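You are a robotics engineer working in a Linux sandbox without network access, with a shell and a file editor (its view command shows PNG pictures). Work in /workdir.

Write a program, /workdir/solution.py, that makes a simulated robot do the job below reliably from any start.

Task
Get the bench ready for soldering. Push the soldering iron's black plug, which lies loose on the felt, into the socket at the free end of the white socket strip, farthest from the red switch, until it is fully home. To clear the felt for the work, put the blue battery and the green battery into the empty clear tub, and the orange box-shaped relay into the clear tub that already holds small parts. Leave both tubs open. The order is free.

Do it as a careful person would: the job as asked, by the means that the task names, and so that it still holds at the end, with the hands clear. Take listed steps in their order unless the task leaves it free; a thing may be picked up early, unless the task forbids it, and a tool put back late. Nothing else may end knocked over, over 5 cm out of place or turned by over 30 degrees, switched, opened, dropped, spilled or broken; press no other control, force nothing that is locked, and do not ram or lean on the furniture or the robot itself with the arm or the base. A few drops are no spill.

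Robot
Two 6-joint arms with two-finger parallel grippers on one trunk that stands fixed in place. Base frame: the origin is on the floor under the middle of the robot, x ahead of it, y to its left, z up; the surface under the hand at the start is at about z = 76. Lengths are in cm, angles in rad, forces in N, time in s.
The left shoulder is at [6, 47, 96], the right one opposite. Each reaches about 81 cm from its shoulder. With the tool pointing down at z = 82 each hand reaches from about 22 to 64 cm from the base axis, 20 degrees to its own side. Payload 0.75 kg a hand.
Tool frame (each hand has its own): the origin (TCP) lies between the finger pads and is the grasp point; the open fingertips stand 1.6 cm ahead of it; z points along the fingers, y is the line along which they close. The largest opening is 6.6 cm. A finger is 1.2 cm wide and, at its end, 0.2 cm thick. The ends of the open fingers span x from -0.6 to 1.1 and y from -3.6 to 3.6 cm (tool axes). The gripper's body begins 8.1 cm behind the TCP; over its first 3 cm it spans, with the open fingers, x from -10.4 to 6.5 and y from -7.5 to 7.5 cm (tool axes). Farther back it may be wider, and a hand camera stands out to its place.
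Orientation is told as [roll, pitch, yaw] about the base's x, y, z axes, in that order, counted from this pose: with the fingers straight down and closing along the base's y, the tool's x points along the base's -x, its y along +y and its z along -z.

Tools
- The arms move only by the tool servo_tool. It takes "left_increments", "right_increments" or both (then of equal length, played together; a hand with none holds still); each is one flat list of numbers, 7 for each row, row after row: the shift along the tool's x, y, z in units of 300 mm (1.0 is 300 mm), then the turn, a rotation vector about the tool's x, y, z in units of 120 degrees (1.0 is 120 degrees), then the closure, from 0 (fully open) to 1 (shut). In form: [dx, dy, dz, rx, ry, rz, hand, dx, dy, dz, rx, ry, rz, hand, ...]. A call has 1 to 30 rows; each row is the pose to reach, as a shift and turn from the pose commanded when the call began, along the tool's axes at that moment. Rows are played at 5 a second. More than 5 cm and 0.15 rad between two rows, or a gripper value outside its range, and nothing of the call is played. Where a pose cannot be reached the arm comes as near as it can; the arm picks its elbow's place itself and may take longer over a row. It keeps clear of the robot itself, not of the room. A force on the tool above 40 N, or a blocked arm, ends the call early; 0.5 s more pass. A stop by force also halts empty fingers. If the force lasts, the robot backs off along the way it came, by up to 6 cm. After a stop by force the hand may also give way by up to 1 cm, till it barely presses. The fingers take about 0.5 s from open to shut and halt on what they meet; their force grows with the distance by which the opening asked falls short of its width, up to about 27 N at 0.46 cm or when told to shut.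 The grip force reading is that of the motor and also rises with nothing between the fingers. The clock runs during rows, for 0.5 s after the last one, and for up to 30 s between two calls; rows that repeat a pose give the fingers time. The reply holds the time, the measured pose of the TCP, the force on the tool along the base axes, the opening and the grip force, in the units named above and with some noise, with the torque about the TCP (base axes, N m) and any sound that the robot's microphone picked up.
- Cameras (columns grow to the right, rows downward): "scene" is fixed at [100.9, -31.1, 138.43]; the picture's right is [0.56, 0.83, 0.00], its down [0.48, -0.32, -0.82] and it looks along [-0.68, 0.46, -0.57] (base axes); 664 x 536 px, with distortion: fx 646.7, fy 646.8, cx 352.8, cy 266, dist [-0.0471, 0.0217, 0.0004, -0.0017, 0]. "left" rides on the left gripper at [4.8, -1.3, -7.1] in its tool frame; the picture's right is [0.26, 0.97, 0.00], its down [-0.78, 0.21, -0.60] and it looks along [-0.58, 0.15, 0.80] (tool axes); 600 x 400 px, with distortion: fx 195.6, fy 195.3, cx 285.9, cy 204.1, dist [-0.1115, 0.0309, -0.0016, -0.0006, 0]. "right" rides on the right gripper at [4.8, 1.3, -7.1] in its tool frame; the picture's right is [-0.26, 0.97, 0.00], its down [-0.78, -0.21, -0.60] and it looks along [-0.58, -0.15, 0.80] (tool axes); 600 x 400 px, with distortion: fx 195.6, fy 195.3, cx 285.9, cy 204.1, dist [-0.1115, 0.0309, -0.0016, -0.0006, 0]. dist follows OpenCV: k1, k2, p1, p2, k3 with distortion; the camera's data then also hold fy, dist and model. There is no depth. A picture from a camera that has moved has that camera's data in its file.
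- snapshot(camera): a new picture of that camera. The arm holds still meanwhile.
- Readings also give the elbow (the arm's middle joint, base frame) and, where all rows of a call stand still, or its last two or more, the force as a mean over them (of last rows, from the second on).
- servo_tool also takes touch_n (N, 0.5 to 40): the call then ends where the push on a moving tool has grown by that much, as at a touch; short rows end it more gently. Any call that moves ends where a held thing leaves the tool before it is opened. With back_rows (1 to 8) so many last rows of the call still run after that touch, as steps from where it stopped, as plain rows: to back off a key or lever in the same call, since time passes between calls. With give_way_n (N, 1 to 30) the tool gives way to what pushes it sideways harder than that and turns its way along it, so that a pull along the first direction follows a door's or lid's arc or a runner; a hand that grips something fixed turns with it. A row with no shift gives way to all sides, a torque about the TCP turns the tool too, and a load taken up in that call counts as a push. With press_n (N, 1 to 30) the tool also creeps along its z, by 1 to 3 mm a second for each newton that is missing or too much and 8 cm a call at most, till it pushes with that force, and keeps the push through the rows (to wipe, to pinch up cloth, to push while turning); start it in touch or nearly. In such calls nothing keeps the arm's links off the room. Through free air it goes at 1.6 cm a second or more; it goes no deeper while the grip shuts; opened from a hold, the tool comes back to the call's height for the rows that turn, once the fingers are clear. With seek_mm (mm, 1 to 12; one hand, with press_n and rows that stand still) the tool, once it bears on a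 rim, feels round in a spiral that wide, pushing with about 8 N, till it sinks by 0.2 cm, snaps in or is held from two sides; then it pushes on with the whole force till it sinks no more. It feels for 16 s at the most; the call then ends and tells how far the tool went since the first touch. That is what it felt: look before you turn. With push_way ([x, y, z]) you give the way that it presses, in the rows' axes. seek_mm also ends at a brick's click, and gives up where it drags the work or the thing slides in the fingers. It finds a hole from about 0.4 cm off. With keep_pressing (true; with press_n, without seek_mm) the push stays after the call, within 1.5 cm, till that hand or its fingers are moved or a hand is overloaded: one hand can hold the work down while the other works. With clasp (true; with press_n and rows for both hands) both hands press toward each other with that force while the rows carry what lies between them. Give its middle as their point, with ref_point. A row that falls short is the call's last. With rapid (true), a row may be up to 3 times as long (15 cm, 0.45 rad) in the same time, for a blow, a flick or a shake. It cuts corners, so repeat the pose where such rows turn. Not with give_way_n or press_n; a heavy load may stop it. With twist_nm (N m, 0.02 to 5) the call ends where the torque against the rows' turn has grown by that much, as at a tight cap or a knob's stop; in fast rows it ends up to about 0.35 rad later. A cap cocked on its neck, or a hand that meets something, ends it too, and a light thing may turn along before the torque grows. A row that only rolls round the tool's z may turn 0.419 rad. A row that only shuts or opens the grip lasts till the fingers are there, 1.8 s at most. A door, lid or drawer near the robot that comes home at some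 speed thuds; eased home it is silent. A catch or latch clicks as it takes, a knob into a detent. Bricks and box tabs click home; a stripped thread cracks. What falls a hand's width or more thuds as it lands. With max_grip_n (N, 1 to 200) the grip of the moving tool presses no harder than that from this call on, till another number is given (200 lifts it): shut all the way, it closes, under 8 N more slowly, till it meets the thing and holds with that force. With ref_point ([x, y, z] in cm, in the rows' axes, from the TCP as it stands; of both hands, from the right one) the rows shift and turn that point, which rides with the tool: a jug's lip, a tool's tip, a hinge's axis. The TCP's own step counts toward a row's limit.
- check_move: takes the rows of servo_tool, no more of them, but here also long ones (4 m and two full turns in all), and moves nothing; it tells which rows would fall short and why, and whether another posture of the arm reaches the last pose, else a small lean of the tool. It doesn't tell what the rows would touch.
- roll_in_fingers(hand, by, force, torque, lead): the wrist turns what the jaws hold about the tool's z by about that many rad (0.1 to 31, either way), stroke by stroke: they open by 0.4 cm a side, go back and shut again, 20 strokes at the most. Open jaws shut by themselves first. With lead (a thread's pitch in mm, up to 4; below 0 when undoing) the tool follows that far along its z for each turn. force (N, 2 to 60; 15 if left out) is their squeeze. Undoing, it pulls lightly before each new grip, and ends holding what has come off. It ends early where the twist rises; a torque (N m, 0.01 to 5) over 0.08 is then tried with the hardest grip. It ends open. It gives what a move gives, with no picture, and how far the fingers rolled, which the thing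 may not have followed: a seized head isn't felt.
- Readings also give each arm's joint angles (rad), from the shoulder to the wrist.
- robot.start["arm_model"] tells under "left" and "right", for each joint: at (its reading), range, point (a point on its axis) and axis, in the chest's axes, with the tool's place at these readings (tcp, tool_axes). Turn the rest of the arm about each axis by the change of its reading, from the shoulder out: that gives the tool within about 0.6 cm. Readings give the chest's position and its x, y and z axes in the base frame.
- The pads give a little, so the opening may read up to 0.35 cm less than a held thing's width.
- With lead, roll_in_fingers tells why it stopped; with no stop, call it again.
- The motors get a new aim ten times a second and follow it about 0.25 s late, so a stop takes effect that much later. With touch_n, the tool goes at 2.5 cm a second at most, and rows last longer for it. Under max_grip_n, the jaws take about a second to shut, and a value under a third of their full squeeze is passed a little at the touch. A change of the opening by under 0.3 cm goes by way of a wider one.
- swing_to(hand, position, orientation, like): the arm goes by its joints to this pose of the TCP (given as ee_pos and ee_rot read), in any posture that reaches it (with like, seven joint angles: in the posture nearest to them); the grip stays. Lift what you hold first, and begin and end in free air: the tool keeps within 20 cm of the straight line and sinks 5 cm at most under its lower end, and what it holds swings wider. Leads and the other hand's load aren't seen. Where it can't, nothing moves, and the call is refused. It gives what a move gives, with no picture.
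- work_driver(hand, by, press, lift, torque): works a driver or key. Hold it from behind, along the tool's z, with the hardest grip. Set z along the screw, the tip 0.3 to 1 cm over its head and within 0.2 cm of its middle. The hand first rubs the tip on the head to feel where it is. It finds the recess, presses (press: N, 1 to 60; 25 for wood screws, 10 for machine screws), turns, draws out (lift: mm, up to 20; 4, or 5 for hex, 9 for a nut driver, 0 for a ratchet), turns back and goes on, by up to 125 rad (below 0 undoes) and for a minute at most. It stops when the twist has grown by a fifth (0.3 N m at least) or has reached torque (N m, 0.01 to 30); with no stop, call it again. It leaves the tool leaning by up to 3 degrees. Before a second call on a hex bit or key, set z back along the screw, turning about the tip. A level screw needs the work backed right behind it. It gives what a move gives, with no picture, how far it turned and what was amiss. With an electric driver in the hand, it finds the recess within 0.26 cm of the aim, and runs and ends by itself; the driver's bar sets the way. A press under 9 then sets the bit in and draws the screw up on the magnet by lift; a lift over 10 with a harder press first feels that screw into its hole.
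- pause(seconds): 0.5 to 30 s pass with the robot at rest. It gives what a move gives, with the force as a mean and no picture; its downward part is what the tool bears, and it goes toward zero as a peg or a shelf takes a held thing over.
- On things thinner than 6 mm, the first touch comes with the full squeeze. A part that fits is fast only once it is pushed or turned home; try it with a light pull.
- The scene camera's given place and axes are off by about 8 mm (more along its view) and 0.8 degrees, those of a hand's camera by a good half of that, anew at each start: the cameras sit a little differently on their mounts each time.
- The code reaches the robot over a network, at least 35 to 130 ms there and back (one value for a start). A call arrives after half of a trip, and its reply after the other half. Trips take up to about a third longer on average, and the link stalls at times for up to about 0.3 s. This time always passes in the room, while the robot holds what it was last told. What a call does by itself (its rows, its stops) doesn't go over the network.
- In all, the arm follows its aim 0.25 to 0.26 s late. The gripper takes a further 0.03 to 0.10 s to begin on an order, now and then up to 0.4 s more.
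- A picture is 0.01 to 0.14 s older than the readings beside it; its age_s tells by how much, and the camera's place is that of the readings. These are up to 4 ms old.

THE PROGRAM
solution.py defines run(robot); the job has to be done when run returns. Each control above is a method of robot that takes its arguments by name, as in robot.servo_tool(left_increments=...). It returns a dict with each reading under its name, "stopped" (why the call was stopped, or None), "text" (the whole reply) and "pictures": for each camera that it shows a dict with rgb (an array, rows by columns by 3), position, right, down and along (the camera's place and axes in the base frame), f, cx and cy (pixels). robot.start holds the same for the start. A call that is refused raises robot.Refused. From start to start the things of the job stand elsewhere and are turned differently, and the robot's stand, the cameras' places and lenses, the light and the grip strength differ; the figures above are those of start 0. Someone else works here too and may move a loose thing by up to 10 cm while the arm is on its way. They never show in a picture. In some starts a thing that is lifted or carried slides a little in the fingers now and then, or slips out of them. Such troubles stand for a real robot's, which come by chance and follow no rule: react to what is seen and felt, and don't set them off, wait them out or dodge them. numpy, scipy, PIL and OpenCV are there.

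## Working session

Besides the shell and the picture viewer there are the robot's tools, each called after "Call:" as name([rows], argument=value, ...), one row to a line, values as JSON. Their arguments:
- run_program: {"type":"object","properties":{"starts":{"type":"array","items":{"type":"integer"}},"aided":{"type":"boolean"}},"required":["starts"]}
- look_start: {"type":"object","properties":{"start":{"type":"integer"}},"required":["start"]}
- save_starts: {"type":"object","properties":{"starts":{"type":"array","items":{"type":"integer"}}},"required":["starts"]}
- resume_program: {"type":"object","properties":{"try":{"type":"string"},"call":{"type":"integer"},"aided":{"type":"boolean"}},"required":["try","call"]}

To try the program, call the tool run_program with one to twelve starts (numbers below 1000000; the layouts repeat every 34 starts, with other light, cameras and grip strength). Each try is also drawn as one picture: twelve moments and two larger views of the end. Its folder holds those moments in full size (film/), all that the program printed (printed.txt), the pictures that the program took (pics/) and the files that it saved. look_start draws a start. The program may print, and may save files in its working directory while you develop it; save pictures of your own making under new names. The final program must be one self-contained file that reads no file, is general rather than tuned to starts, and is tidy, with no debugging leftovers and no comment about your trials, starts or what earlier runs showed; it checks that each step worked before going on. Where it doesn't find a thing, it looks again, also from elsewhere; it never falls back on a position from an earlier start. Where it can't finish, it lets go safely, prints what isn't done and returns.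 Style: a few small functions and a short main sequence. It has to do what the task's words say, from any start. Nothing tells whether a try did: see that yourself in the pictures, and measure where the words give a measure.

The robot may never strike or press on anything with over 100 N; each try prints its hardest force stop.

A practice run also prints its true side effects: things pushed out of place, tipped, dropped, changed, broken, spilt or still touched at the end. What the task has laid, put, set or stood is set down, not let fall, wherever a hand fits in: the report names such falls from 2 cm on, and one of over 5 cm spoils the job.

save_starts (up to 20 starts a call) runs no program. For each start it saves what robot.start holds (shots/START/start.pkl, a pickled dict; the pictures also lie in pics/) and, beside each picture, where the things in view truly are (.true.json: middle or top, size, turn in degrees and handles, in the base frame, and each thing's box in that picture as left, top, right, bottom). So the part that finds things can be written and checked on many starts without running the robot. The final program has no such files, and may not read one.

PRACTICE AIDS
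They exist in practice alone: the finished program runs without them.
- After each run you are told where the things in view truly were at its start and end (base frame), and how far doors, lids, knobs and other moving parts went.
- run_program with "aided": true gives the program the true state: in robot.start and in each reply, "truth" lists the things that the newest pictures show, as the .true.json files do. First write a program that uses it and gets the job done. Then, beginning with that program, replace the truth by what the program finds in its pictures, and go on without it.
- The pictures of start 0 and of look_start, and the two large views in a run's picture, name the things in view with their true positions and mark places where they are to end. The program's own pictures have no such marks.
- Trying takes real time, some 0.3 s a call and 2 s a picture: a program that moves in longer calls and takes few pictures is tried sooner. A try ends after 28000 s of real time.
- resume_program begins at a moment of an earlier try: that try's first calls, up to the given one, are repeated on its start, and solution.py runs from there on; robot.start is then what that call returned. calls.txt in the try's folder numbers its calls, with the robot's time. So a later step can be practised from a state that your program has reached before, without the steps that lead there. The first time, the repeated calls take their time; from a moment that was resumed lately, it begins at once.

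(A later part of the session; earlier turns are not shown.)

```bash
cd /workdir; mkdir -p tools view; cat > tools/sheet.py <<'E'
import sys,pickle,numpy as np,cv2
def sheet(ims,cols,name,scale=1):
    h=max(i.shape[0] for i in ims); w=max(i.shape[1] for i in ims)
    rows=(len(ims)+cols-1)//cols
    S=np.zeros((rows*h,cols*w,3),np.uint8)
    for k,i in enumerate(ims):
        S[k//cols*h:k//cols*h+i.shape[0],k%cols*w:k%cols*w+i.shape[1]]=i
    if scale!=1: S=cv2.resize(S,None,fx=scale,fy=scale,interpolation=cv2.INTER_CUBIC if scale>1 else cv2.INTER_AREA)
    cv2.imwrite(name,S[...,::-1])
def load(s): return pickle.load(open(f'/workdir/shots/{s}/start.pkl','rb'))
def lab(im,t):
    im=np.ascontiguousarray(im).copy(); cv2.putText(im,str(t),(5,20),0,0.6,(255,255,0),2); return im
E
python3 -c "
import sys; sys.path.insert(0,'tools')
from sheet import *
for k in range(0,34,6):
    sheet([lab(load(s)['pictures']['scene']['rgb'],s) for s in range(k,min(k+6,34))],3,f'view/sc{k}.png')
"
python3 - <<'E'
import json,pickle
for s in range(34):
    seen={}
    for c in ['scene','left','right']:
        for t in json.load(open(f'shots/{s}/pics/000_{c}.true.json'))['things']:
            seen[(t['name'],tuple(t['centre']))]=t
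    d=pickle.load(open(f'shots/{s}/start.pkl','rb'))
    print(s,d['left_ee_pos'],d['right_ee_pos'],d['chest position'],d['pictures']['scene']['position'])
    for (n,c),t in sorted(seen.items()):
        if any(k in n for k in ['plug','socket','battery','tub','orange']): print('    ',n,c,t['size'],t['yaw'],t['tilt'],t['foot_top_z'])
E
```

```text
0 [36.38, 20.81, 102.39] [27.86, -8.06, 106.97] [0.01, -0.01, 96.0] [100.9  -31.1  138.43]
     clear parts tub (49.0, -11.0, 78.8) [9.8, 9.8, 5.6] 90.0 0 [76.0, 81.6]
     lidded spare tub (40.9, 11.3, 78.7) [9.8, 9.8, 5.3] -43.0 0 [76.0, 81.3]
     orange power relay (49.8, -21.1, 77.0) [2.9, 2.9, 2.0] -20.0 0 [76.0, 78.0]
     penlight battery (53.5, 12.3, 76.7) [5.0, 1.4, 1.4] 114.0 0 [76.0, 77.4]
     penlight battery (57.8, 18.9, 76.7) [5.0, 1.4, 1.4] -49.0 0 [76.0, 77.4]
     socket (65.0, 19.0, 79.6) [8.4, 8.4, 0.9] 90.0 0 [79.1, 80.0]
     soldering iron plug (47.5, 0.8, 78.2) [3.6, 5.2, 4.2] -87.0 4 [75.9, 80.4]
1 [36.21, 20.98, 103.96] [33.37, -11.89, 100.16] [0.01, 0.01, 96.0] [ 94.23  11.12 155.36]
     clear parts tub (49.0, -11.0, 78.8) [9.8, 9.8, 5.6] 90.0 0 [76.0, 81.6]
     lidded spare tub (43.3, 24.2, 78.7) [9.8, 9.8, 5.3] -150.0 0 [76.0, 81.3]
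     orange power relay (53.1, -24.5, 77.0) [2.9, 2.9, 2.0] -100.0 0 [76.0, 78.0]
     penlight battery (35.0, -1.8, 76.7) [5.0, 1.4, 1.4] -132.0 0 [76.0, 77.4]
     penlight battery (54.9, 14.0, 76.7) [5.0, 1.4, 1.4] -98.0 0 [76.0, 77.4]
     socket (65.0, 19.0, 79.6) [8.4, 8.4, 0.9] 90.0 0 [79.1, 80.0]
     soldering iron plug (60.4, 9.8, 78.1) [3.6, 5.2, 4.2] 125.0 2 [75.9, 80.3]
2 [32.09, 14.95, 102.39] [34.07, -9.54, 100.13] [-0.01, 0.01, 96.01] [ 92.89  41.54 137.84]
     clear parts tub (49.0, -16.0, 78.8) [9.8, 9.8, 5.6] 90.0 0 [76.0, 81.6]
     lidded spare tub (34.5, 21.2, 78.7) [9.8, 9.8, 5.3] 117.0 0 [76.0, 81.3]
     orange power relay (30.5, -31.3, 77.0) [2.9, 2.9, 2.0] -86.0 0 [76.0, 78.0]
     penlight battery (34.2, 9.8, 76.7) [5.0, 1.4, 1.4] 0.0 0 [76.0, 77.4]
     penlight battery (56.2, 16.6, 76.7) [5.0, 1.4, 1.4] -157.0 0 [76.0, 77.4]
     socket (65.0, 14.0, 79.6) [8.4, 8.4, 0.9] 90.0 0 [79.1, 80.0]
     soldering iron plug (51.7, 0.7, 78.1) [3.6, 5.2, 4.2] 35.0 0 [76.0, 80.2]
3 [31.45, 16.34, 109.81] [31.93, -15.31, 106.84] [-0.02, 0.0, 96.01] [ 56.27  60.3  145.98]
     clear parts tub (49.0, -11.0, 78.8) [9.8, 9.8, 5.6] 90.0 0 [76.0, 81.6]
     lidded spare tub (33.8, 13.7, 78.7) [9.8, 9.8, 5.3] -159.0 0 [76.0, 81.3]
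     orange power relay (41.2, -34.3, 77.0) [2.9, 2.9, 2.0] 103.0 0 [76.0, 78.0]
     penlight battery (34.1, 1.0, 76.7) [5.0, 1.4, 1.4] -17.0 0 [76.0, 77.4]
     penlight battery (52.4, 22.8, 76.7) [5.0, 1.4, 1.4] 142.0 0 [76.0, 77.4]
     socket (65.0, 19.0, 79.6) [8.4, 8.4, 0.9] 90.0 0 [79.1, 80.0]
     soldering iron plug (45.9, -2.4, 78.1) [3.6, 5.2, 4.2] 77.0 1 [75.9, 80.2]
4 [24.03, 66.34, 107.17] [33.84, -10.24, 100.14] [-0.02, -0.0, 96.0] [ 97.13  34.48 168.31]
     clear parts tub (49.0, -11.0, 78.8) [9.8, 9.8, 5.6] 90.0 0 [76.0, 81.6]
     lidded spare tub (36.5, 15.6, 78.7) [9.8, 9.8, 5.3] -97.0 0 [76.0, 81.3]
     orange power relay (44.3, -27.9, 77.0) [2.9, 2.9, 2.0] -4.0 0 [76.0, 78.0]
     penlight battery (32.7, -3.6, 76.7) [5.0, 1.4, 1.4] -147.0 0 [76.0, 77.4]
     penlight battery (52.9, 21.1, 76.7) [5.0, 1.4, 1.4] -155.0 0 [76.0, 77.4]
     socket (65.0, 19.0, 79.6) [8.4, 8.4, 0.9] 90.0 0 [79.1, 80.0]
     soldering iron plug (57.8, 10.9, 78.1) [3.6, 5.2, 4.2] 18.0 0 [76.0, 80.2]
5 [31.39, 16.41, 110.14] [28.03, -7.51, 105.86] [-0.0, 0.0, 96.01] [ 85.46 -37.55 148.34]
     clear parts tub (49.0, -11.0, 78.8) [9.8, 9.8, 5.6] 90.0 0 [76.0, 81.6]
     lidded spare tub (38.9, 21.2, 78.7) [9.8, 9.8, 5.3] -12.0 0 [76.0, 81.3]
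     orange power relay (33.6, -23.3, 77.0) [2.9, 2.9, 2.0] 54.0 0 [76.0, 78.0]
     penlight battery (47.1, 2.6, 76.7) [5.0, 1.4, 1.4] -167.0 0 [76.0, 77.4]
     penlight battery (51.2, 14.1, 76.7) [5.0, 1.4, 1.4] 83.0 0 [76.0, 77.4]
     socket (65.0, 19.0, 79.6) [8.4, 8.4, 0.9] 90.0 0 [79.1, 80.0]
     soldering iron plug (57.8, 7.0, 78.1) [3.6, 5.2, 4.2] 124.0 1 [76.0, 80.3]
6 [32.67, 13.75, 100.24] [33.29, -12.1, 100.16] [-0.01, 0.0, 96.0] [ 96.24 -49.74 139.97]
     clear parts tub (49.0, -16.0, 78.8) [9.8, 9.8, 5.6] 90.0 0 [76.0, 81.6]
     lidded spare tub (34.3, 16.4, 78.7) [9.8, 9.8, 5.3] -116.0 0 [76.0, 81.3]
     orange power relay (48.7, -38.6, 77.0) [2.9, 2.9, 2.0] 179.0 0 [76.0, 78.0]
     penlight battery (32.8, -7.6, 76.7) [5.0, 1.4, 1.4] -168.0 0 [76.0, 77.4]
     penlight battery (47.0, 20.2, 76.7) [5.0, 1.4, 1.4] -162.0 0 [76.0, 77.4]
     socket (65.0, 14.0, 79.6) [8.4, 8.4, 0.9] 90.0 0 [79.1, 80.0]
     soldering iron plug (47.4, 5.5, 78.1) [3.6, 5.2, 4.2] -153.0 1 [76.0, 80.2]
7 [32.46, 14.16, 103.42] [34.08, -9.57, 103.59] [0.0, 0.02, 96.0] [ 70.25  51.95 149.34]
     clear parts tub (49.0, -11.0, 78.8) [9.8, 9.8, 5.6] 90.0 0 [76.0, 81.6]
     lidded spare tub (35.0, 14.7, 78.7) [9.8, 9.8, 5.3] 107.0 0 [76.0, 81.3]
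     orange power relay (36.7, -19.7, 77.0) [2.9, 2.9, 2.0] 130.0 0 [76.0, 78.0]
     penlight battery (54.4, -2.1, 76.7) [5.0, 1.4, 1.4] -60.0 0 [76.0, 77.4]
     penlight battery (58.8, 13.9, 76.7) [5.0, 1.4, 1.4] -74.0 0 [76.0, 77.4]
     socket (65.0, 19.0, 79.6) [8.4, 8.4, 0.9] 90.0 0 [79.1, 80.0]
     soldering iron plug (44.9, -0.9, 78.1) [3.6, 5.2, 4.2] -102.0 1 [76.0, 80.3]
8 [32.56, 13.85, 100.21] [33.17, -12.28, 105.38] [-0.02, -0.0, 96.0] [113.7  -20.65 134.86]
     clear parts tub (49.0, -16.0, 78.8) [9.8, 9.8, 5.6] 90.0 0 [76.0, 81.6]
     lidded spare tub (52.1, 23.0, 78.7) [9.8, 9.8, 5.3] 124.0 0 [76.0, 81.3]
     orange power relay (40.8, -34.1, 77.0) [2.9, 2.9, 2.0] 138.0 0 [76.0, 78.0]
     penlight battery (43.6, 2.3, 76.7) [5.0, 1.4, 1.4] 26.0 0 [76.0, 77.4]
     penlight battery (57.9, 10.0, 76.7) [5.0, 1.4, 1.4] 60.0 0 [76.0, 77.4]
     socket (65.0, 14.0, 79.6) [8.4, 8.4, 0.9] 90.0 0 [79.1, 80.0]
     soldering iron plug (54.2, -3.0, 78.1) [3.6, 5.2, 4.2] 140.0 1 [76.0, 80.2]
9 [37.68, 18.17, 100.16] [34.42, -8.32, 100.14] [-0.01, 0.01, 95.99] [ 70.95 -54.86 150.91]
     clear parts tub (49.0, -11.0, 78.8) [9.8, 9.8, 5.6] 90.0 0 [76.0, 81.6]
     lidded spare tub (51.1, 26.2, 78.7) [9.8, 9.8, 5.3] 104.0 0 [76.0, 81.3]
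     orange power relay (44.4, -32.4, 77.0) [2.9, 2.9, 2.0] -169.0 0 [76.0, 78.0]
     penlight battery (46.7, 2.2, 76.7) [5.0, 1.4, 1.4] -94.0 0 [76.0, 77.4]
     penlight battery (55.9, 16.4, 76.7) [5.0, 1.4, 1.4] 85.0 0 [76.0, 77.4]
     socket (65.0, 19.0, 79.6) [8.4, 8.4, 0.9] 90.0 0 [79.1, 80.0]
     soldering iron plug (58.3, 10.0, 78.1) [3.6, 5.2, 4.2] 71.0 0 [76.0, 80.2]
10 [37.71, 18.06, 100.25] [31.7, -15.85, 106.21] [0.01, -0.0, 96.0] [ 78.87 -26.51 162.07]
     clear parts tub (49.0, -16.0, 78.8) [9.8, 9.8, 5.6] 90.0 0 [76.0, 81.6]
     lidded spare tub (34.0, 9.4, 78.7) [9.8, 9.8, 5.3] -146.0 0 [76.0, 81.3]
     orange power relay (32.5, -29.9, 77.0) [2.9, 2.9, 2.0] 89.0 0 [76.0, 78.0]
     penlight battery (37.4, -9.7, 76.7) [5.0, 1.4, 1.4] -76.0 0 [76.0, 77.4]
     penlight battery (50.6, 21.2, 76.7) [5.0, 1.4, 1.4] 169.0 0 [76.0, 77.4]
     socket (65.0, 14.0, 79.6) [8.4, 8.4, 0.9] 90.0 0 [79.1, 80.0]
     soldering iron plug (47.6, -2.1, 78.1) [3.6, 5.2, 4.2] -53.0 0 [76.0, 80.2]
11 [33.64, 11.15, 103.89] [31.79, -15.62, 104.64] [0.0, 0.01, 96.02] [ 80.57 -38.83 152.89]
     clear parts tub (49.0, -16.0, 78.8) [9.8, 9.8, 5.6] 90.0 0 [76.0, 81.6]
     lidded spare tub (44.0, 20.3, 78.7) [9.8, 9.8, 5.3] 153.0 0 [76.0, 81.3]
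     orange power relay (41.7, -26.2, 77.0) [2.9, 2.9, 2.0] 61.0 0 [76.0, 78.0]
     penlight battery (33.7, -8.2, 76.7) [5.0, 1.4, 1.4] -66.0 0 [76.0, 77.4]
     penlight battery (45.3, 7.4, 76.7) [5.0, 1.4, 1.4] 91.0 0 [76.0, 77.4]
     socket (65.0, 14.0, 79.6) [8.4, 8.4, 0.9] 90.0 0 [79.1, 80.0]
     soldering iron plug (51.7, -1.0, 78.1) [3.6, 5.2, 4.2] 166.0 1 [76.0, 80.2]
12 [30.52, 18.02, 107.72] [27.43, -9.47, 107.31] [0.0, -0.0, 96.0] [ 65.13  40.35 160.92]
     clear parts tub (49.0, -11.0, 78.8) [9.8, 9.8, 5.6] 90.0 0 [76.0, 81.6]
     lidded spare tub (35.4, 12.7, 78.7) [9.8, 9.8, 5.3] 37.0 0 [76.0, 81.3]
     orange power relay (47.6, -21.8, 77.0) [2.9, 2.9, 2.0] 26.0 0 [76.0, 78.0]
     penlight battery (39.3, -1.8, 76.7) [5.0, 1.4, 1.4] -69.0 0 [76.0, 77.4]
     penlight battery (52.1, 24.0, 76.7) [5.0, 1.4, 1.4] 83.0 0 [76.0, 77.4]
     socket (65.0, 19.0, 79.6) [8.4, 8.4, 0.9] 90.0 0 [79.1, 80.0]
     soldering iron plug (47.1, 0.8, 78.1) [3.6, 5.2, 4.2] 74.0 2 [75.9, 80.3]
13 [32.06, 15.19, 105.98] [33.76, -10.66, 100.15] [-0.02, 0.02, 96.01] [ 33.84  62.56 145.97]
     clear parts tub (49.0, -11.0, 78.8) [9.8, 9.8, 5.6] 90.0 0 [76.0, 81.6]
     lidded spare tub (39.8, 23.3, 78.7) [9.8, 9.8, 5.3] -100.0 0 [76.0, 81.3]
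     orange power relay (50.4, -22.8, 77.0) [2.9, 2.9, 2.0] -159.0 0 [76.0, 78.0]
     penlight battery (39.7, -6.3, 76.7) [5.0, 1.4, 1.4] -157.0 0 [76.0, 77.4]
     penlight battery (57.1, 20.8, 76.7) [5.0, 1.4, 1.4] 117.0 0 [76.0, 77.4]
     socket (65.0, 19.0, 79.6) [8.4, 8.4, 0.9] 90.0 0 [79.1, 80.0]
     soldering iron plug (48.4, 1.6, 78.1) [3.6, 5.2, 4.2] -7.0 3 [75.8, 80.3]
14 [32.3, 14.67, 105.18] [37.87, -17.64, 100.22] [-0.02, 0.01, 96.01] [107.14  18.47 133.81]
     clear parts tub (49.0, -11.0, 78.8) [9.8, 9.8, 5.6] 90.0 0 [76.0, 81.6]
     lidded spare tub (40.4, 14.9, 78.7) [9.8, 9.8, 5.3] 103.0 0 [76.0, 81.3]
     orange power relay (33.8, -15.1, 77.0) [2.9, 2.9, 2.0] 150.0 0 [76.0, 78.0]
     penlight battery (34.4, -5.0, 76.7) [5.0, 1.4, 1.4] 92.0 0 [76.0, 77.4]
     penlight battery (54.7, 14.4, 76.7) [5.0, 1.4, 1.4] -30.0 0 [76.0, 77.4]
     socket (65.0, 19.0, 79.6) [8.4, 8.4, 0.9] 90.0 0 [79.1, 80.0]
     soldering iron plug (49.3, -1.9, 78.0) [3.6, 5.2, 4.2] 10.0 6 [75.7, 80.4]
15 [32.09, 14.99, 103.23] [28.53, -5.25, 106.56] [0.0, -0.02, 96.01] [ 76.31 -32.26 152.26]
     clear parts tub (49.0, -11.0, 78.8) [9.8, 9.8, 5.6] 90.0 0 [76.0, 81.6]
     lidded spare tub (43.5, 15.2, 78.7) [9.8, 9.8, 5.3] -160.0 0 [76.0, 81.3]
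     orange power relay (40.5, -6.0, 77.0) [2.9, 2.9, 2.0] -120.0 0 [76.0, 78.0]
     penlight battery (45.0, 0.7, 76.7) [5.0, 1.4, 1.4] -58.0 0 [76.0, 77.4]
     penlight battery (52.0, 24.6, 76.7) [5.0, 1.4, 1.4] -160.0 0 [76.0, 77.4]
     socket (65.0, 19.0, 79.6) [8.4, 8.4, 0.9] 90.0 0 [79.1, 80.0]
     soldering iron plug (52.2, 2.7, 78.1) [3.6, 5.2, 4.2] 121.0 1 [76.0, 80.2]
16 [33.48, 11.53, 100.25] [31.51, -16.15, 103.93] [0.02, -0.01, 96.0] [119.12 -10.   181.85]
     clear parts tub (49.0, -11.0, 78.8) [9.8, 9.8, 5.6] 90.0 0 [76.0, 81.6]
     lidded spare tub (40.8, 9.2, 78.7) [9.8, 9.8, 5.3] -92.0 0 [76.0, 81.3]
     orange power relay (52.2, -26.0, 77.0) [2.9, 2.9, 2.0] 74.0 0 [76.0, 78.0]
     penlight battery (33.9, -4.7, 76.7) [5.0, 1.4, 1.4] 10.0 0 [76.0, 77.4]
     penlight battery (56.9, 12.5, 76.7) [5.0, 1.4, 1.4] -92.0 0 [76.0, 77.4]
     socket (65.0, 19.0, 79.6) [8.4, 8.4, 0.9] 90.0 0 [79.1, 80.0]
     soldering iron plug (51.0, 2.5, 78.1) [3.6, 5.2, 4.2] -117.0 0 [76.0, 80.2]
17 [41.64, 31.34, 105.06] [34.59, -7.46, 100.06] [0.0, 0.01, 96.01] [101.6  -29.28 181.15]
     clear parts tub (49.0, -11.0, 78.8) [9.8, 9.8, 5.6] 90.0 0 [76.0, 81.6]
     lidded spare tub (37.5, 24.8, 78.7) [9.8, 9.8, 5.3] 14.0 0 [76.0, 81.3]
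     orange power relay (34.8, -13.5, 77.0) [2.9, 2.9, 2.0] -114.0 0 [76.0, 78.0]
     penlight battery (34.7, 11.3, 76.7) [5.0, 1.4, 1.4] 131.0 0 [76.0, 77.4]
     penlight battery (52.8, 24.0, 76.7) [5.0, 1.4, 1.4] 14.0 0 [76.0, 77.4]
     socket (65.0, 19.0, 79.6) [8.4, 8.4, 0.9] 90.0 0 [79.1, 80.0]
     soldering iron plug (59.3, 8.2, 78.1) [3.6, 5.2, 4.2] 98.0 1 [76.0, 80.3]
18 [36.8, 19.87, 103.1] [28.05, -7.34, 106.48] [-0.0, -0.01, 95.98] [109.14 -18.33 133.25]
     clear parts tub (49.0, -11.0, 78.8) [9.8, 9.8, 5.6] 90.0 0 [76.0, 81.6]
     lidded spare tub (43.4, 20.3, 78.7) [9.8, 9.8, 5.3] 102.0 0 [76.0, 81.3]
     orange power relay (38.1, -25.9, 77.0) [2.9, 2.9, 2.0] 38.0 0 [76.0, 78.0]
     penlight battery (34.6, 12.7, 76.7) [5.0, 1.4, 1.4] 84.0 0 [76.0, 77.4]
     penlight battery (53.4, 19.9, 76.7) [5.0, 1.4, 1.4] 150.0 0 [76.0, 77.4]
     socket (65.0, 19.0, 79.6) [8.4, 8.4, 0.9] 90.0 0 [79.1, 80.0]
     soldering iron plug (58.6, 6.2, 77.9) [3.6, 5.2, 4.2] -23.0 13 [75.2, 80.5]
19 [26.49, 11.96, 106.93] [27.76, -8.31, 107.52] [0.01, 0.01, 95.99] [ 98.52 -29.02 139.17]
     clear parts tub (49.0, -11.0, 78.8) [9.8, 9.8, 5.6] 90.0 0 [76.0, 81.6]
     lidded spare tub (41.2, 9.9, 78.7) [9.8, 9.8, 5.3] 152.0 0 [76.0, 81.3]
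     orange power relay (38.9, -6.9, 77.0) [2.9, 2.9, 2.0] 152.0 0 [76.0, 78.0]
     penlight battery (33.3, -6.3, 76.7) [5.0, 1.4, 1.4] 121.0 0 [76.0, 77.4]
     penlight battery (51.1, 2.3, 76.7) [5.0, 1.4, 1.4] -69.0 0 [76.0, 77.4]
     socket (65.0, 19.0, 79.6) [8.4, 8.4, 0.9] 90.0 0 [79.1, 80.0]
     soldering iron plug (53.1, 9.2, 78.1) [3.6, 5.2, 4.2] 83.0 1 [76.0, 80.2]
20 [32.04, 15.22, 105.81] [27.92, -7.89, 107.66] [0.0, -0.01, 95.99] [104.97  17.7  142.41]
     clear parts tub (49.0, -11.0, 78.8) [9.8, 9.8, 5.6] 90.0 0 [76.0, 81.6]
     lidded spare tub (44.9, 26.0, 78.7) [9.8, 9.8, 5.3] -179.0 0 [76.0, 81.3]
     orange power relay (47.1, -28.2, 77.0) [2.9, 2.9, 2.0] -119.0 0 [76.0, 78.0]
     penlight battery (37.7, 5.0, 76.7) [5.0, 1.4, 1.4] -127.0 0 [76.0, 77.4]
     penlight battery (50.5, 12.8, 76.7) [5.0, 1.4, 1.4] 179.0 0 [76.0, 77.4]
     socket (65.0, 19.0, 79.6) [8.4, 8.4, 0.9] 90.0 0 [79.1, 80.0]
     soldering iron plug (58.6, 5.5, 78.1) [3.6, 5.2, 4.2] -62.0 0 [76.0, 80.2]
21 [31.64, 15.98, 105.87] [28.08, -7.02, 104.67] [-0.0, -0.0, 96.0] [ 89.21  21.08 154.21]
     clear parts tub (49.0, -11.0, 78.8) [9.8, 9.8, 5.6] 90.0 0 [76.0, 81.6]
     lidded spare tub (34.5, 8.0, 78.7) [9.8, 9.8, 5.3] 32.0 0 [76.0, 81.3]
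     orange power relay (32.2, -16.1, 77.0) [2.9, 2.9, 2.0] 171.0 0 [76.0, 78.0]
     penlight battery (49.5, -0.7, 76.7) [5.0, 1.4, 1.4] -169.0 0 [76.0, 77.4]
     penlight battery (57.0, 22.7, 76.7) [5.0, 1.4, 1.4] 162.0 0 [76.0, 77.4]
     socket (65.0, 19.0, 79.6) [8.4, 8.4, 0.9] 90.0 0 [79.1, 80.0]
     soldering iron plug (58.5, 8.2, 78.1) [3.6, 5.2, 4.2] 151.0 2 [75.9, 80.3]
22 [29.98, 18.92, 111.46] [34.56, -7.55, 100.1] [0.0, -0.01, 95.99] [101.25  40.75 134.77]
     clear parts tub (49.0, -11.0, 78.8) [9.8, 9.8, 5.6] 90.0 0 [76.0, 81.6]
     lidded spare tub (42.7, 26.3, 78.7) [9.8, 9.8, 5.3] 29.0 0 [76.0, 81.3]
     orange power relay (50.4, -28.1, 77.0) [2.9, 2.9, 2.0] 96.0 0 [76.0, 78.0]
     penlight battery (47.7, 7.8, 76.7) [5.0, 1.4, 1.4] 153.0 0 [76.0, 77.4]
     penlight battery (58.1, 24.9, 76.7) [5.0, 1.4, 1.4] -119.0 0 [76.0, 77.4]
     socket (65.0, 19.0, 79.6) [8.4, 8.4, 0.9] 90.0 0 [79.1, 80.0]
     soldering iron plug (51.9, -0.4, 78.1) [3.6, 5.2, 4.2] -155.0 1 [76.0, 80.3]
23 [30.0, 18.93, 109.19] [34.39, -8.33, 100.19] [-0.01, 0.01, 95.99] [103.99  -8.12 145.6 ]
     clear parts tub (49.0, -11.0, 78.8) [9.8, 9.8, 5.6] 90.0 0 [76.0, 81.6]
     lidded spare tub (48.5, 26.3, 78.7) [9.8, 9.8, 5.3] -121.0 0 [76.0, 81.3]
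     orange power relay (36.2, -24.5, 77.0) [2.9, 2.9, 2.0] 108.0 0 [76.0, 78.0]
     penlight battery (38.2, 4.1, 76.7) [5.0, 1.4, 1.4] 74.0 0 [76.0, 77.4]
     penlight battery (53.2, 11.5, 76.7) [5.0, 1.4, 1.4] -95.0 0 [76.0, 77.4]
     socket (65.0, 19.0, 79.6) [8.4, 8.4, 0.9] 90.0 0 [79.1, 80.0]
     soldering iron plug (47.6, -0.4, 78.0) [3.6, 5.2, 4.2] 11.0 4 [75.8, 80.3]
24 [30.04, 18.88, 113.04] [27.89, -7.95, 106.25] [0.01, -0.01, 96.01] [ 85.1  -21.32 158.45]
     clear parts tub (49.0, -11.0, 78.8) [9.8, 9.8, 5.6] 90.0 0 [76.0, 81.6]
     lidded spare tub (38.9, 20.8, 78.7) [9.8, 9.8, 5.3] -23.0 0 [76.0, 81.3]
     orange power relay (44.5, -26.0, 77.0) [2.9, 2.9, 2.0] -115.0 0 [76.0, 78.0]
     penlight battery (46.9, -0.8, 76.7) [5.0, 1.4, 1.4] 173.0 0 [76.0, 77.4]
     penlight battery (52.7, 19.4, 76.7) [5.0, 1.4, 1.4] -152.0 0 [76.0, 77.4]
     socket (65.0, 19.0, 79.6) [8.4, 8.4, 0.9] 90.0 0 [79.1, 80.0]
     soldering iron plug (52.9, 8.5, 78.1) [3.6, 5.2, 4.2] -68.0 2 [75.9, 80.3]
25 [35.83, 21.56, 106.56] [34.4, -8.33, 100.13] [0.0, 0.01, 96.0] [ 93.85  34.55 144.06]
     clear parts tub (49.0, -11.0, 78.8) [9.8, 9.8, 5.6] 90.0 0 [76.0, 81.6]
     lidded spare tub (37.5, 16.2, 78.7) [9.8, 9.8, 5.3] -129.0 0 [76.0, 81.3]
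     orange power relay (53.4, -27.8, 77.0) [2.9, 2.9, 2.0] 63.0 0 [76.0, 78.0]
     penlight battery (35.4, 5.5, 76.7) [5.0, 1.4, 1.4] -162.0 0 [76.0, 77.4]
     penlight battery (56.9, 19.3, 76.7) [5.0, 1.4, 1.4] -146.0 0 [76.0, 77.4]
     socket (65.0, 19.0, 79.6) [8.4, 8.4, 0.9] 90.0 0 [79.1, 80.0]
     soldering iron plug (52.4, 1.6, 78.1) [3.6, 5.2, 4.2] 49.0 2 [75.9, 80.3]
26 [31.35, 16.52, 109.25] [33.99, -9.83, 100.2] [0.02, 0.01, 96.01] [135.38  12.66 155.86]
     clear parts tub (49.0, -11.0, 78.8) [9.8, 9.8, 5.6] 90.0 0 [76.0, 81.6]
     lidded spare tub (46.9, 19.9, 78.7) [9.8, 9.8, 5.3] 92.0 0 [76.0, 81.3]
     orange power relay (35.6, -13.5, 77.0) [2.9, 2.9, 2.0] -115.0 0 [76.0, 78.0]
     penlight battery (37.1, 17.9, 76.7) [5.0, 1.4, 1.4] -90.0 0 [76.0, 77.4]
     penlight battery (48.5, 5.5, 76.7) [5.0, 1.4, 1.4] 32.0 0 [76.0, 77.4]
     socket (65.0, 19.0, 79.6) [8.4, 8.4, 0.9] 90.0 0 [79.1, 80.0]
     soldering iron plug (56.4, 10.0, 78.1) [3.6, 5.2, 4.2] 58.0 0 [76.0, 80.2]
27 [31.33, 16.64, 110.08] [27.65, -8.69, 107.69] [-0.0, 0.01, 96.01] [ 77.71 -52.19 181.57]
     clear parts tub (49.0, -11.0, 78.8) [9.8, 9.8, 5.6] 90.0 0 [76.0, 81.6]
     lidded spare tub (42.0, 30.1, 78.7) [9.8, 9.8, 5.3] -179.0 0 [76.0, 81.3]
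     orange power relay (39.6, -9.0, 77.0) [2.9, 2.9, 2.0] -171.0 0 [76.0, 78.0]
     penlight battery (32.5, 5.2, 76.7) [5.0, 1.4, 1.4] -96.0 0 [76.0, 77.4]
     penlight battery (54.4, 22.4, 76.7) [5.0, 1.4, 1.4] 2.0 0 [76.0, 77.4]
     socket (65.0, 19.0, 79.6) [8.4, 8.4, 0.9] 90.0 0 [79.1, 80.0]
     soldering iron plug (46.8, 1.0, 78.1) [3.6, 5.2, 4.2] -28.0 1 [76.0, 80.2]
28 [30.47, 18.02, 110.41] [27.6, -8.82, 107.04] [0.0, 0.0, 96.0] [107.92   6.43 135.86]
     clear parts tub (49.0, -16.0, 78.8) [9.8, 9.8, 5.6] 90.0 0 [76.0, 81.6]
     lidded spare tub (40.0, 17.8, 78.7) [9.8, 9.8, 5.3] -13.0 0 [76.0, 81.3]
     orange power relay (43.5, -30.5, 77.0) [2.9, 2.9, 2.0] 74.0 0 [76.0, 78.0]
     penlight battery (30.2, 7.3, 76.7) [5.0, 1.4, 1.4] -87.0 0 [76.0, 77.4]
     penlight battery (50.2, 21.1, 76.7) [5.0, 1.4, 1.4] -18.0 0 [76.0, 77.4]
     socket (65.0, 14.0, 79.6) [8.4, 8.4, 0.9] 90.0 0 [79.1, 80.0]
     soldering iron plug (43.2, 0.7, 78.1) [3.6, 5.2, 4.2] -58.0 0 [76.0, 80.2]
29 [25.87, 65.01, 105.0] [32.78, -13.27, 100.26] [0.0, -0.0, 95.99] [ 82.96 -28.81 163.39]
     clear parts tub (49.0, -16.0, 78.8) [9.8, 9.8, 5.6] 90.0 0 [76.0, 81.6]
     lidded spare tub (40.6, 15.2, 78.7) [9.8, 9.8, 5.3] -25.0 0 [76.0, 81.3]
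     orange power relay (45.6, -24.6, 77.0) [2.9, 2.9, 2.0] 173.0 0 [76.0, 78.0]
     penlight battery (35.5, -5.2, 76.7) [5.0, 1.4, 1.4] 166.0 0 [76.0, 77.4]
     penlight battery (47.5, 3.9, 76.7) [5.0, 1.4, 1.4] 43.0 0 [76.0, 77.4]
     socket (65.0, 14.0, 79.6) [8.4, 8.4, 0.9] 90.0 0 [79.1, 80.0]
     soldering iron plug (55.4, 8.1, 78.1) [3.6, 5.2, 4.2] 16.0 0 [76.0, 80.2]
30 [26.12, 12.69, 108.0] [33.31, -11.95, 100.19] [-0.01, 0.01, 96.0] [ 86.88 -35.94 138.78]
     clear parts tub (49.0, -11.0, 78.8) [9.8, 9.8, 5.6] 90.0 0 [76.0, 81.6]
     lidded spare tub (45.9, 12.6, 78.7) [9.8, 9.8, 5.3] 168.0 0 [76.0, 81.3]
     orange power relay (38.6, -14.0, 77.0) [2.9, 2.9, 2.0] -129.0 0 [76.0, 78.0]
     penlight battery (32.9, 2.6, 76.7) [5.0, 1.4, 1.4] -26.0 0 [76.0, 77.4]
     penlight battery (52.7, 27.1, 76.7) [5.0, 1.4, 1.4] -42.0 0 [76.0, 77.4]
     socket (65.0, 19.0, 79.6) [8.4, 8.4, 0.9] 90.0 0 [79.1, 80.0]
     soldering iron plug (47.7, 0.7, 78.1) [3.6, 5.2, 4.2] -180.0 1 [76.0, 80.3]
31 [36.75, 20.09, 104.2] [33.79, -10.56, 100.16] [0.01, 0.02, 95.99] [ 85.8  -78.41 148.54]
     clear parts tub (49.0, -11.0, 78.8) [9.8, 9.8, 5.6] 90.0 0 [76.0, 81.6]
     lidded spare tub (50.3, 26.2, 78.7) [9.8, 9.8, 5.3] -102.0 0 [76.0, 81.3]
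     orange power relay (32.9, -9.6, 77.0) [2.9, 2.9, 2.0] -44.0 0 [76.0, 78.0]
     penlight battery (30.9, 8.9, 76.7) [5.0, 1.4, 1.4] 58.0 0 [76.0, 77.4]
     penlight battery (42.1, 6.5, 76.7) [5.0, 1.4, 1.4] -37.0 0 [76.0, 77.4]
     socket (65.0, 19.0, 79.6) [8.4, 8.4, 0.9] 90.0 0 [79.1, 80.0]
     soldering iron plug (55.4, 15.5, 78.1) [3.6, 5.2, 4.2] 6.0 0 [76.0, 80.2]
32 [35.66, 21.78, 106.33] [26.4, -12.01, 106.83] [-0.0, -0.01, 96.01] [ 74.33  50.56 149.67]
     clear parts tub (49.0, -11.0, 78.8) [9.8, 9.8, 5.6] 90.0 0 [76.0, 81.6]
     lidded spare tub (36.6, 24.3, 78.7) [9.8, 9.8, 5.3] 149.0 0 [76.0, 81.3]
     orange power relay (49.4, -31.3, 77.0) [2.9, 2.9, 2.0] -147.0 0 [76.0, 78.0]
     penlight battery (38.3, -6.4, 76.7) [5.0, 1.4, 1.4] -60.0 0 [76.0, 77.4]
     penlight battery (52.3, 19.9, 76.7) [5.0, 1.4, 1.4] -17.0 0 [76.0, 77.4]
     socket (65.0, 19.0, 79.6) [8.4, 8.4, 0.9] 90.0 0 [79.1, 80.0]
     soldering iron plug (60.0, 10.3, 77.9) [3.6, 5.2, 4.2] -21.0 12 [75.3, 80.5]
33 [36.77, 19.94, 100.23] [27.65, -8.84, 105.44] [0.01, -0.01, 96.0] [ 33.07 -59.9  139.05]
     clear parts tub (49.0, -11.0, 78.8) [9.8, 9.8, 5.6] 90.0 0 [76.0, 81.6]
     lidded spare tub (52.3, 28.5, 78.7) [9.8, 9.8, 5.3] 84.0 0 [76.0, 81.3]
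     orange power relay (36.2, -22.7, 77.0) [2.9, 2.9, 2.0] -169.0 0 [76.0, 78.0]
     penlight battery (38.8, -2.9, 76.7) [5.0, 1.4, 1.4] 122.0 0 [76.0, 77.4]
     penlight battery (39.6, 19.7, 76.7) [5.0, 1.4, 1.4] -167.0 0 [76.0, 77.4]
     socket (65.0, 19.0, 79.6) [8.4, 8.4, 0.9] 90.0 0 [79.1, 80.0]
     soldering iron plug (56.5, 10.8, 78.1) [3.6, 5.2, 4.2] 47.0 0 [76.0, 80.2]
```

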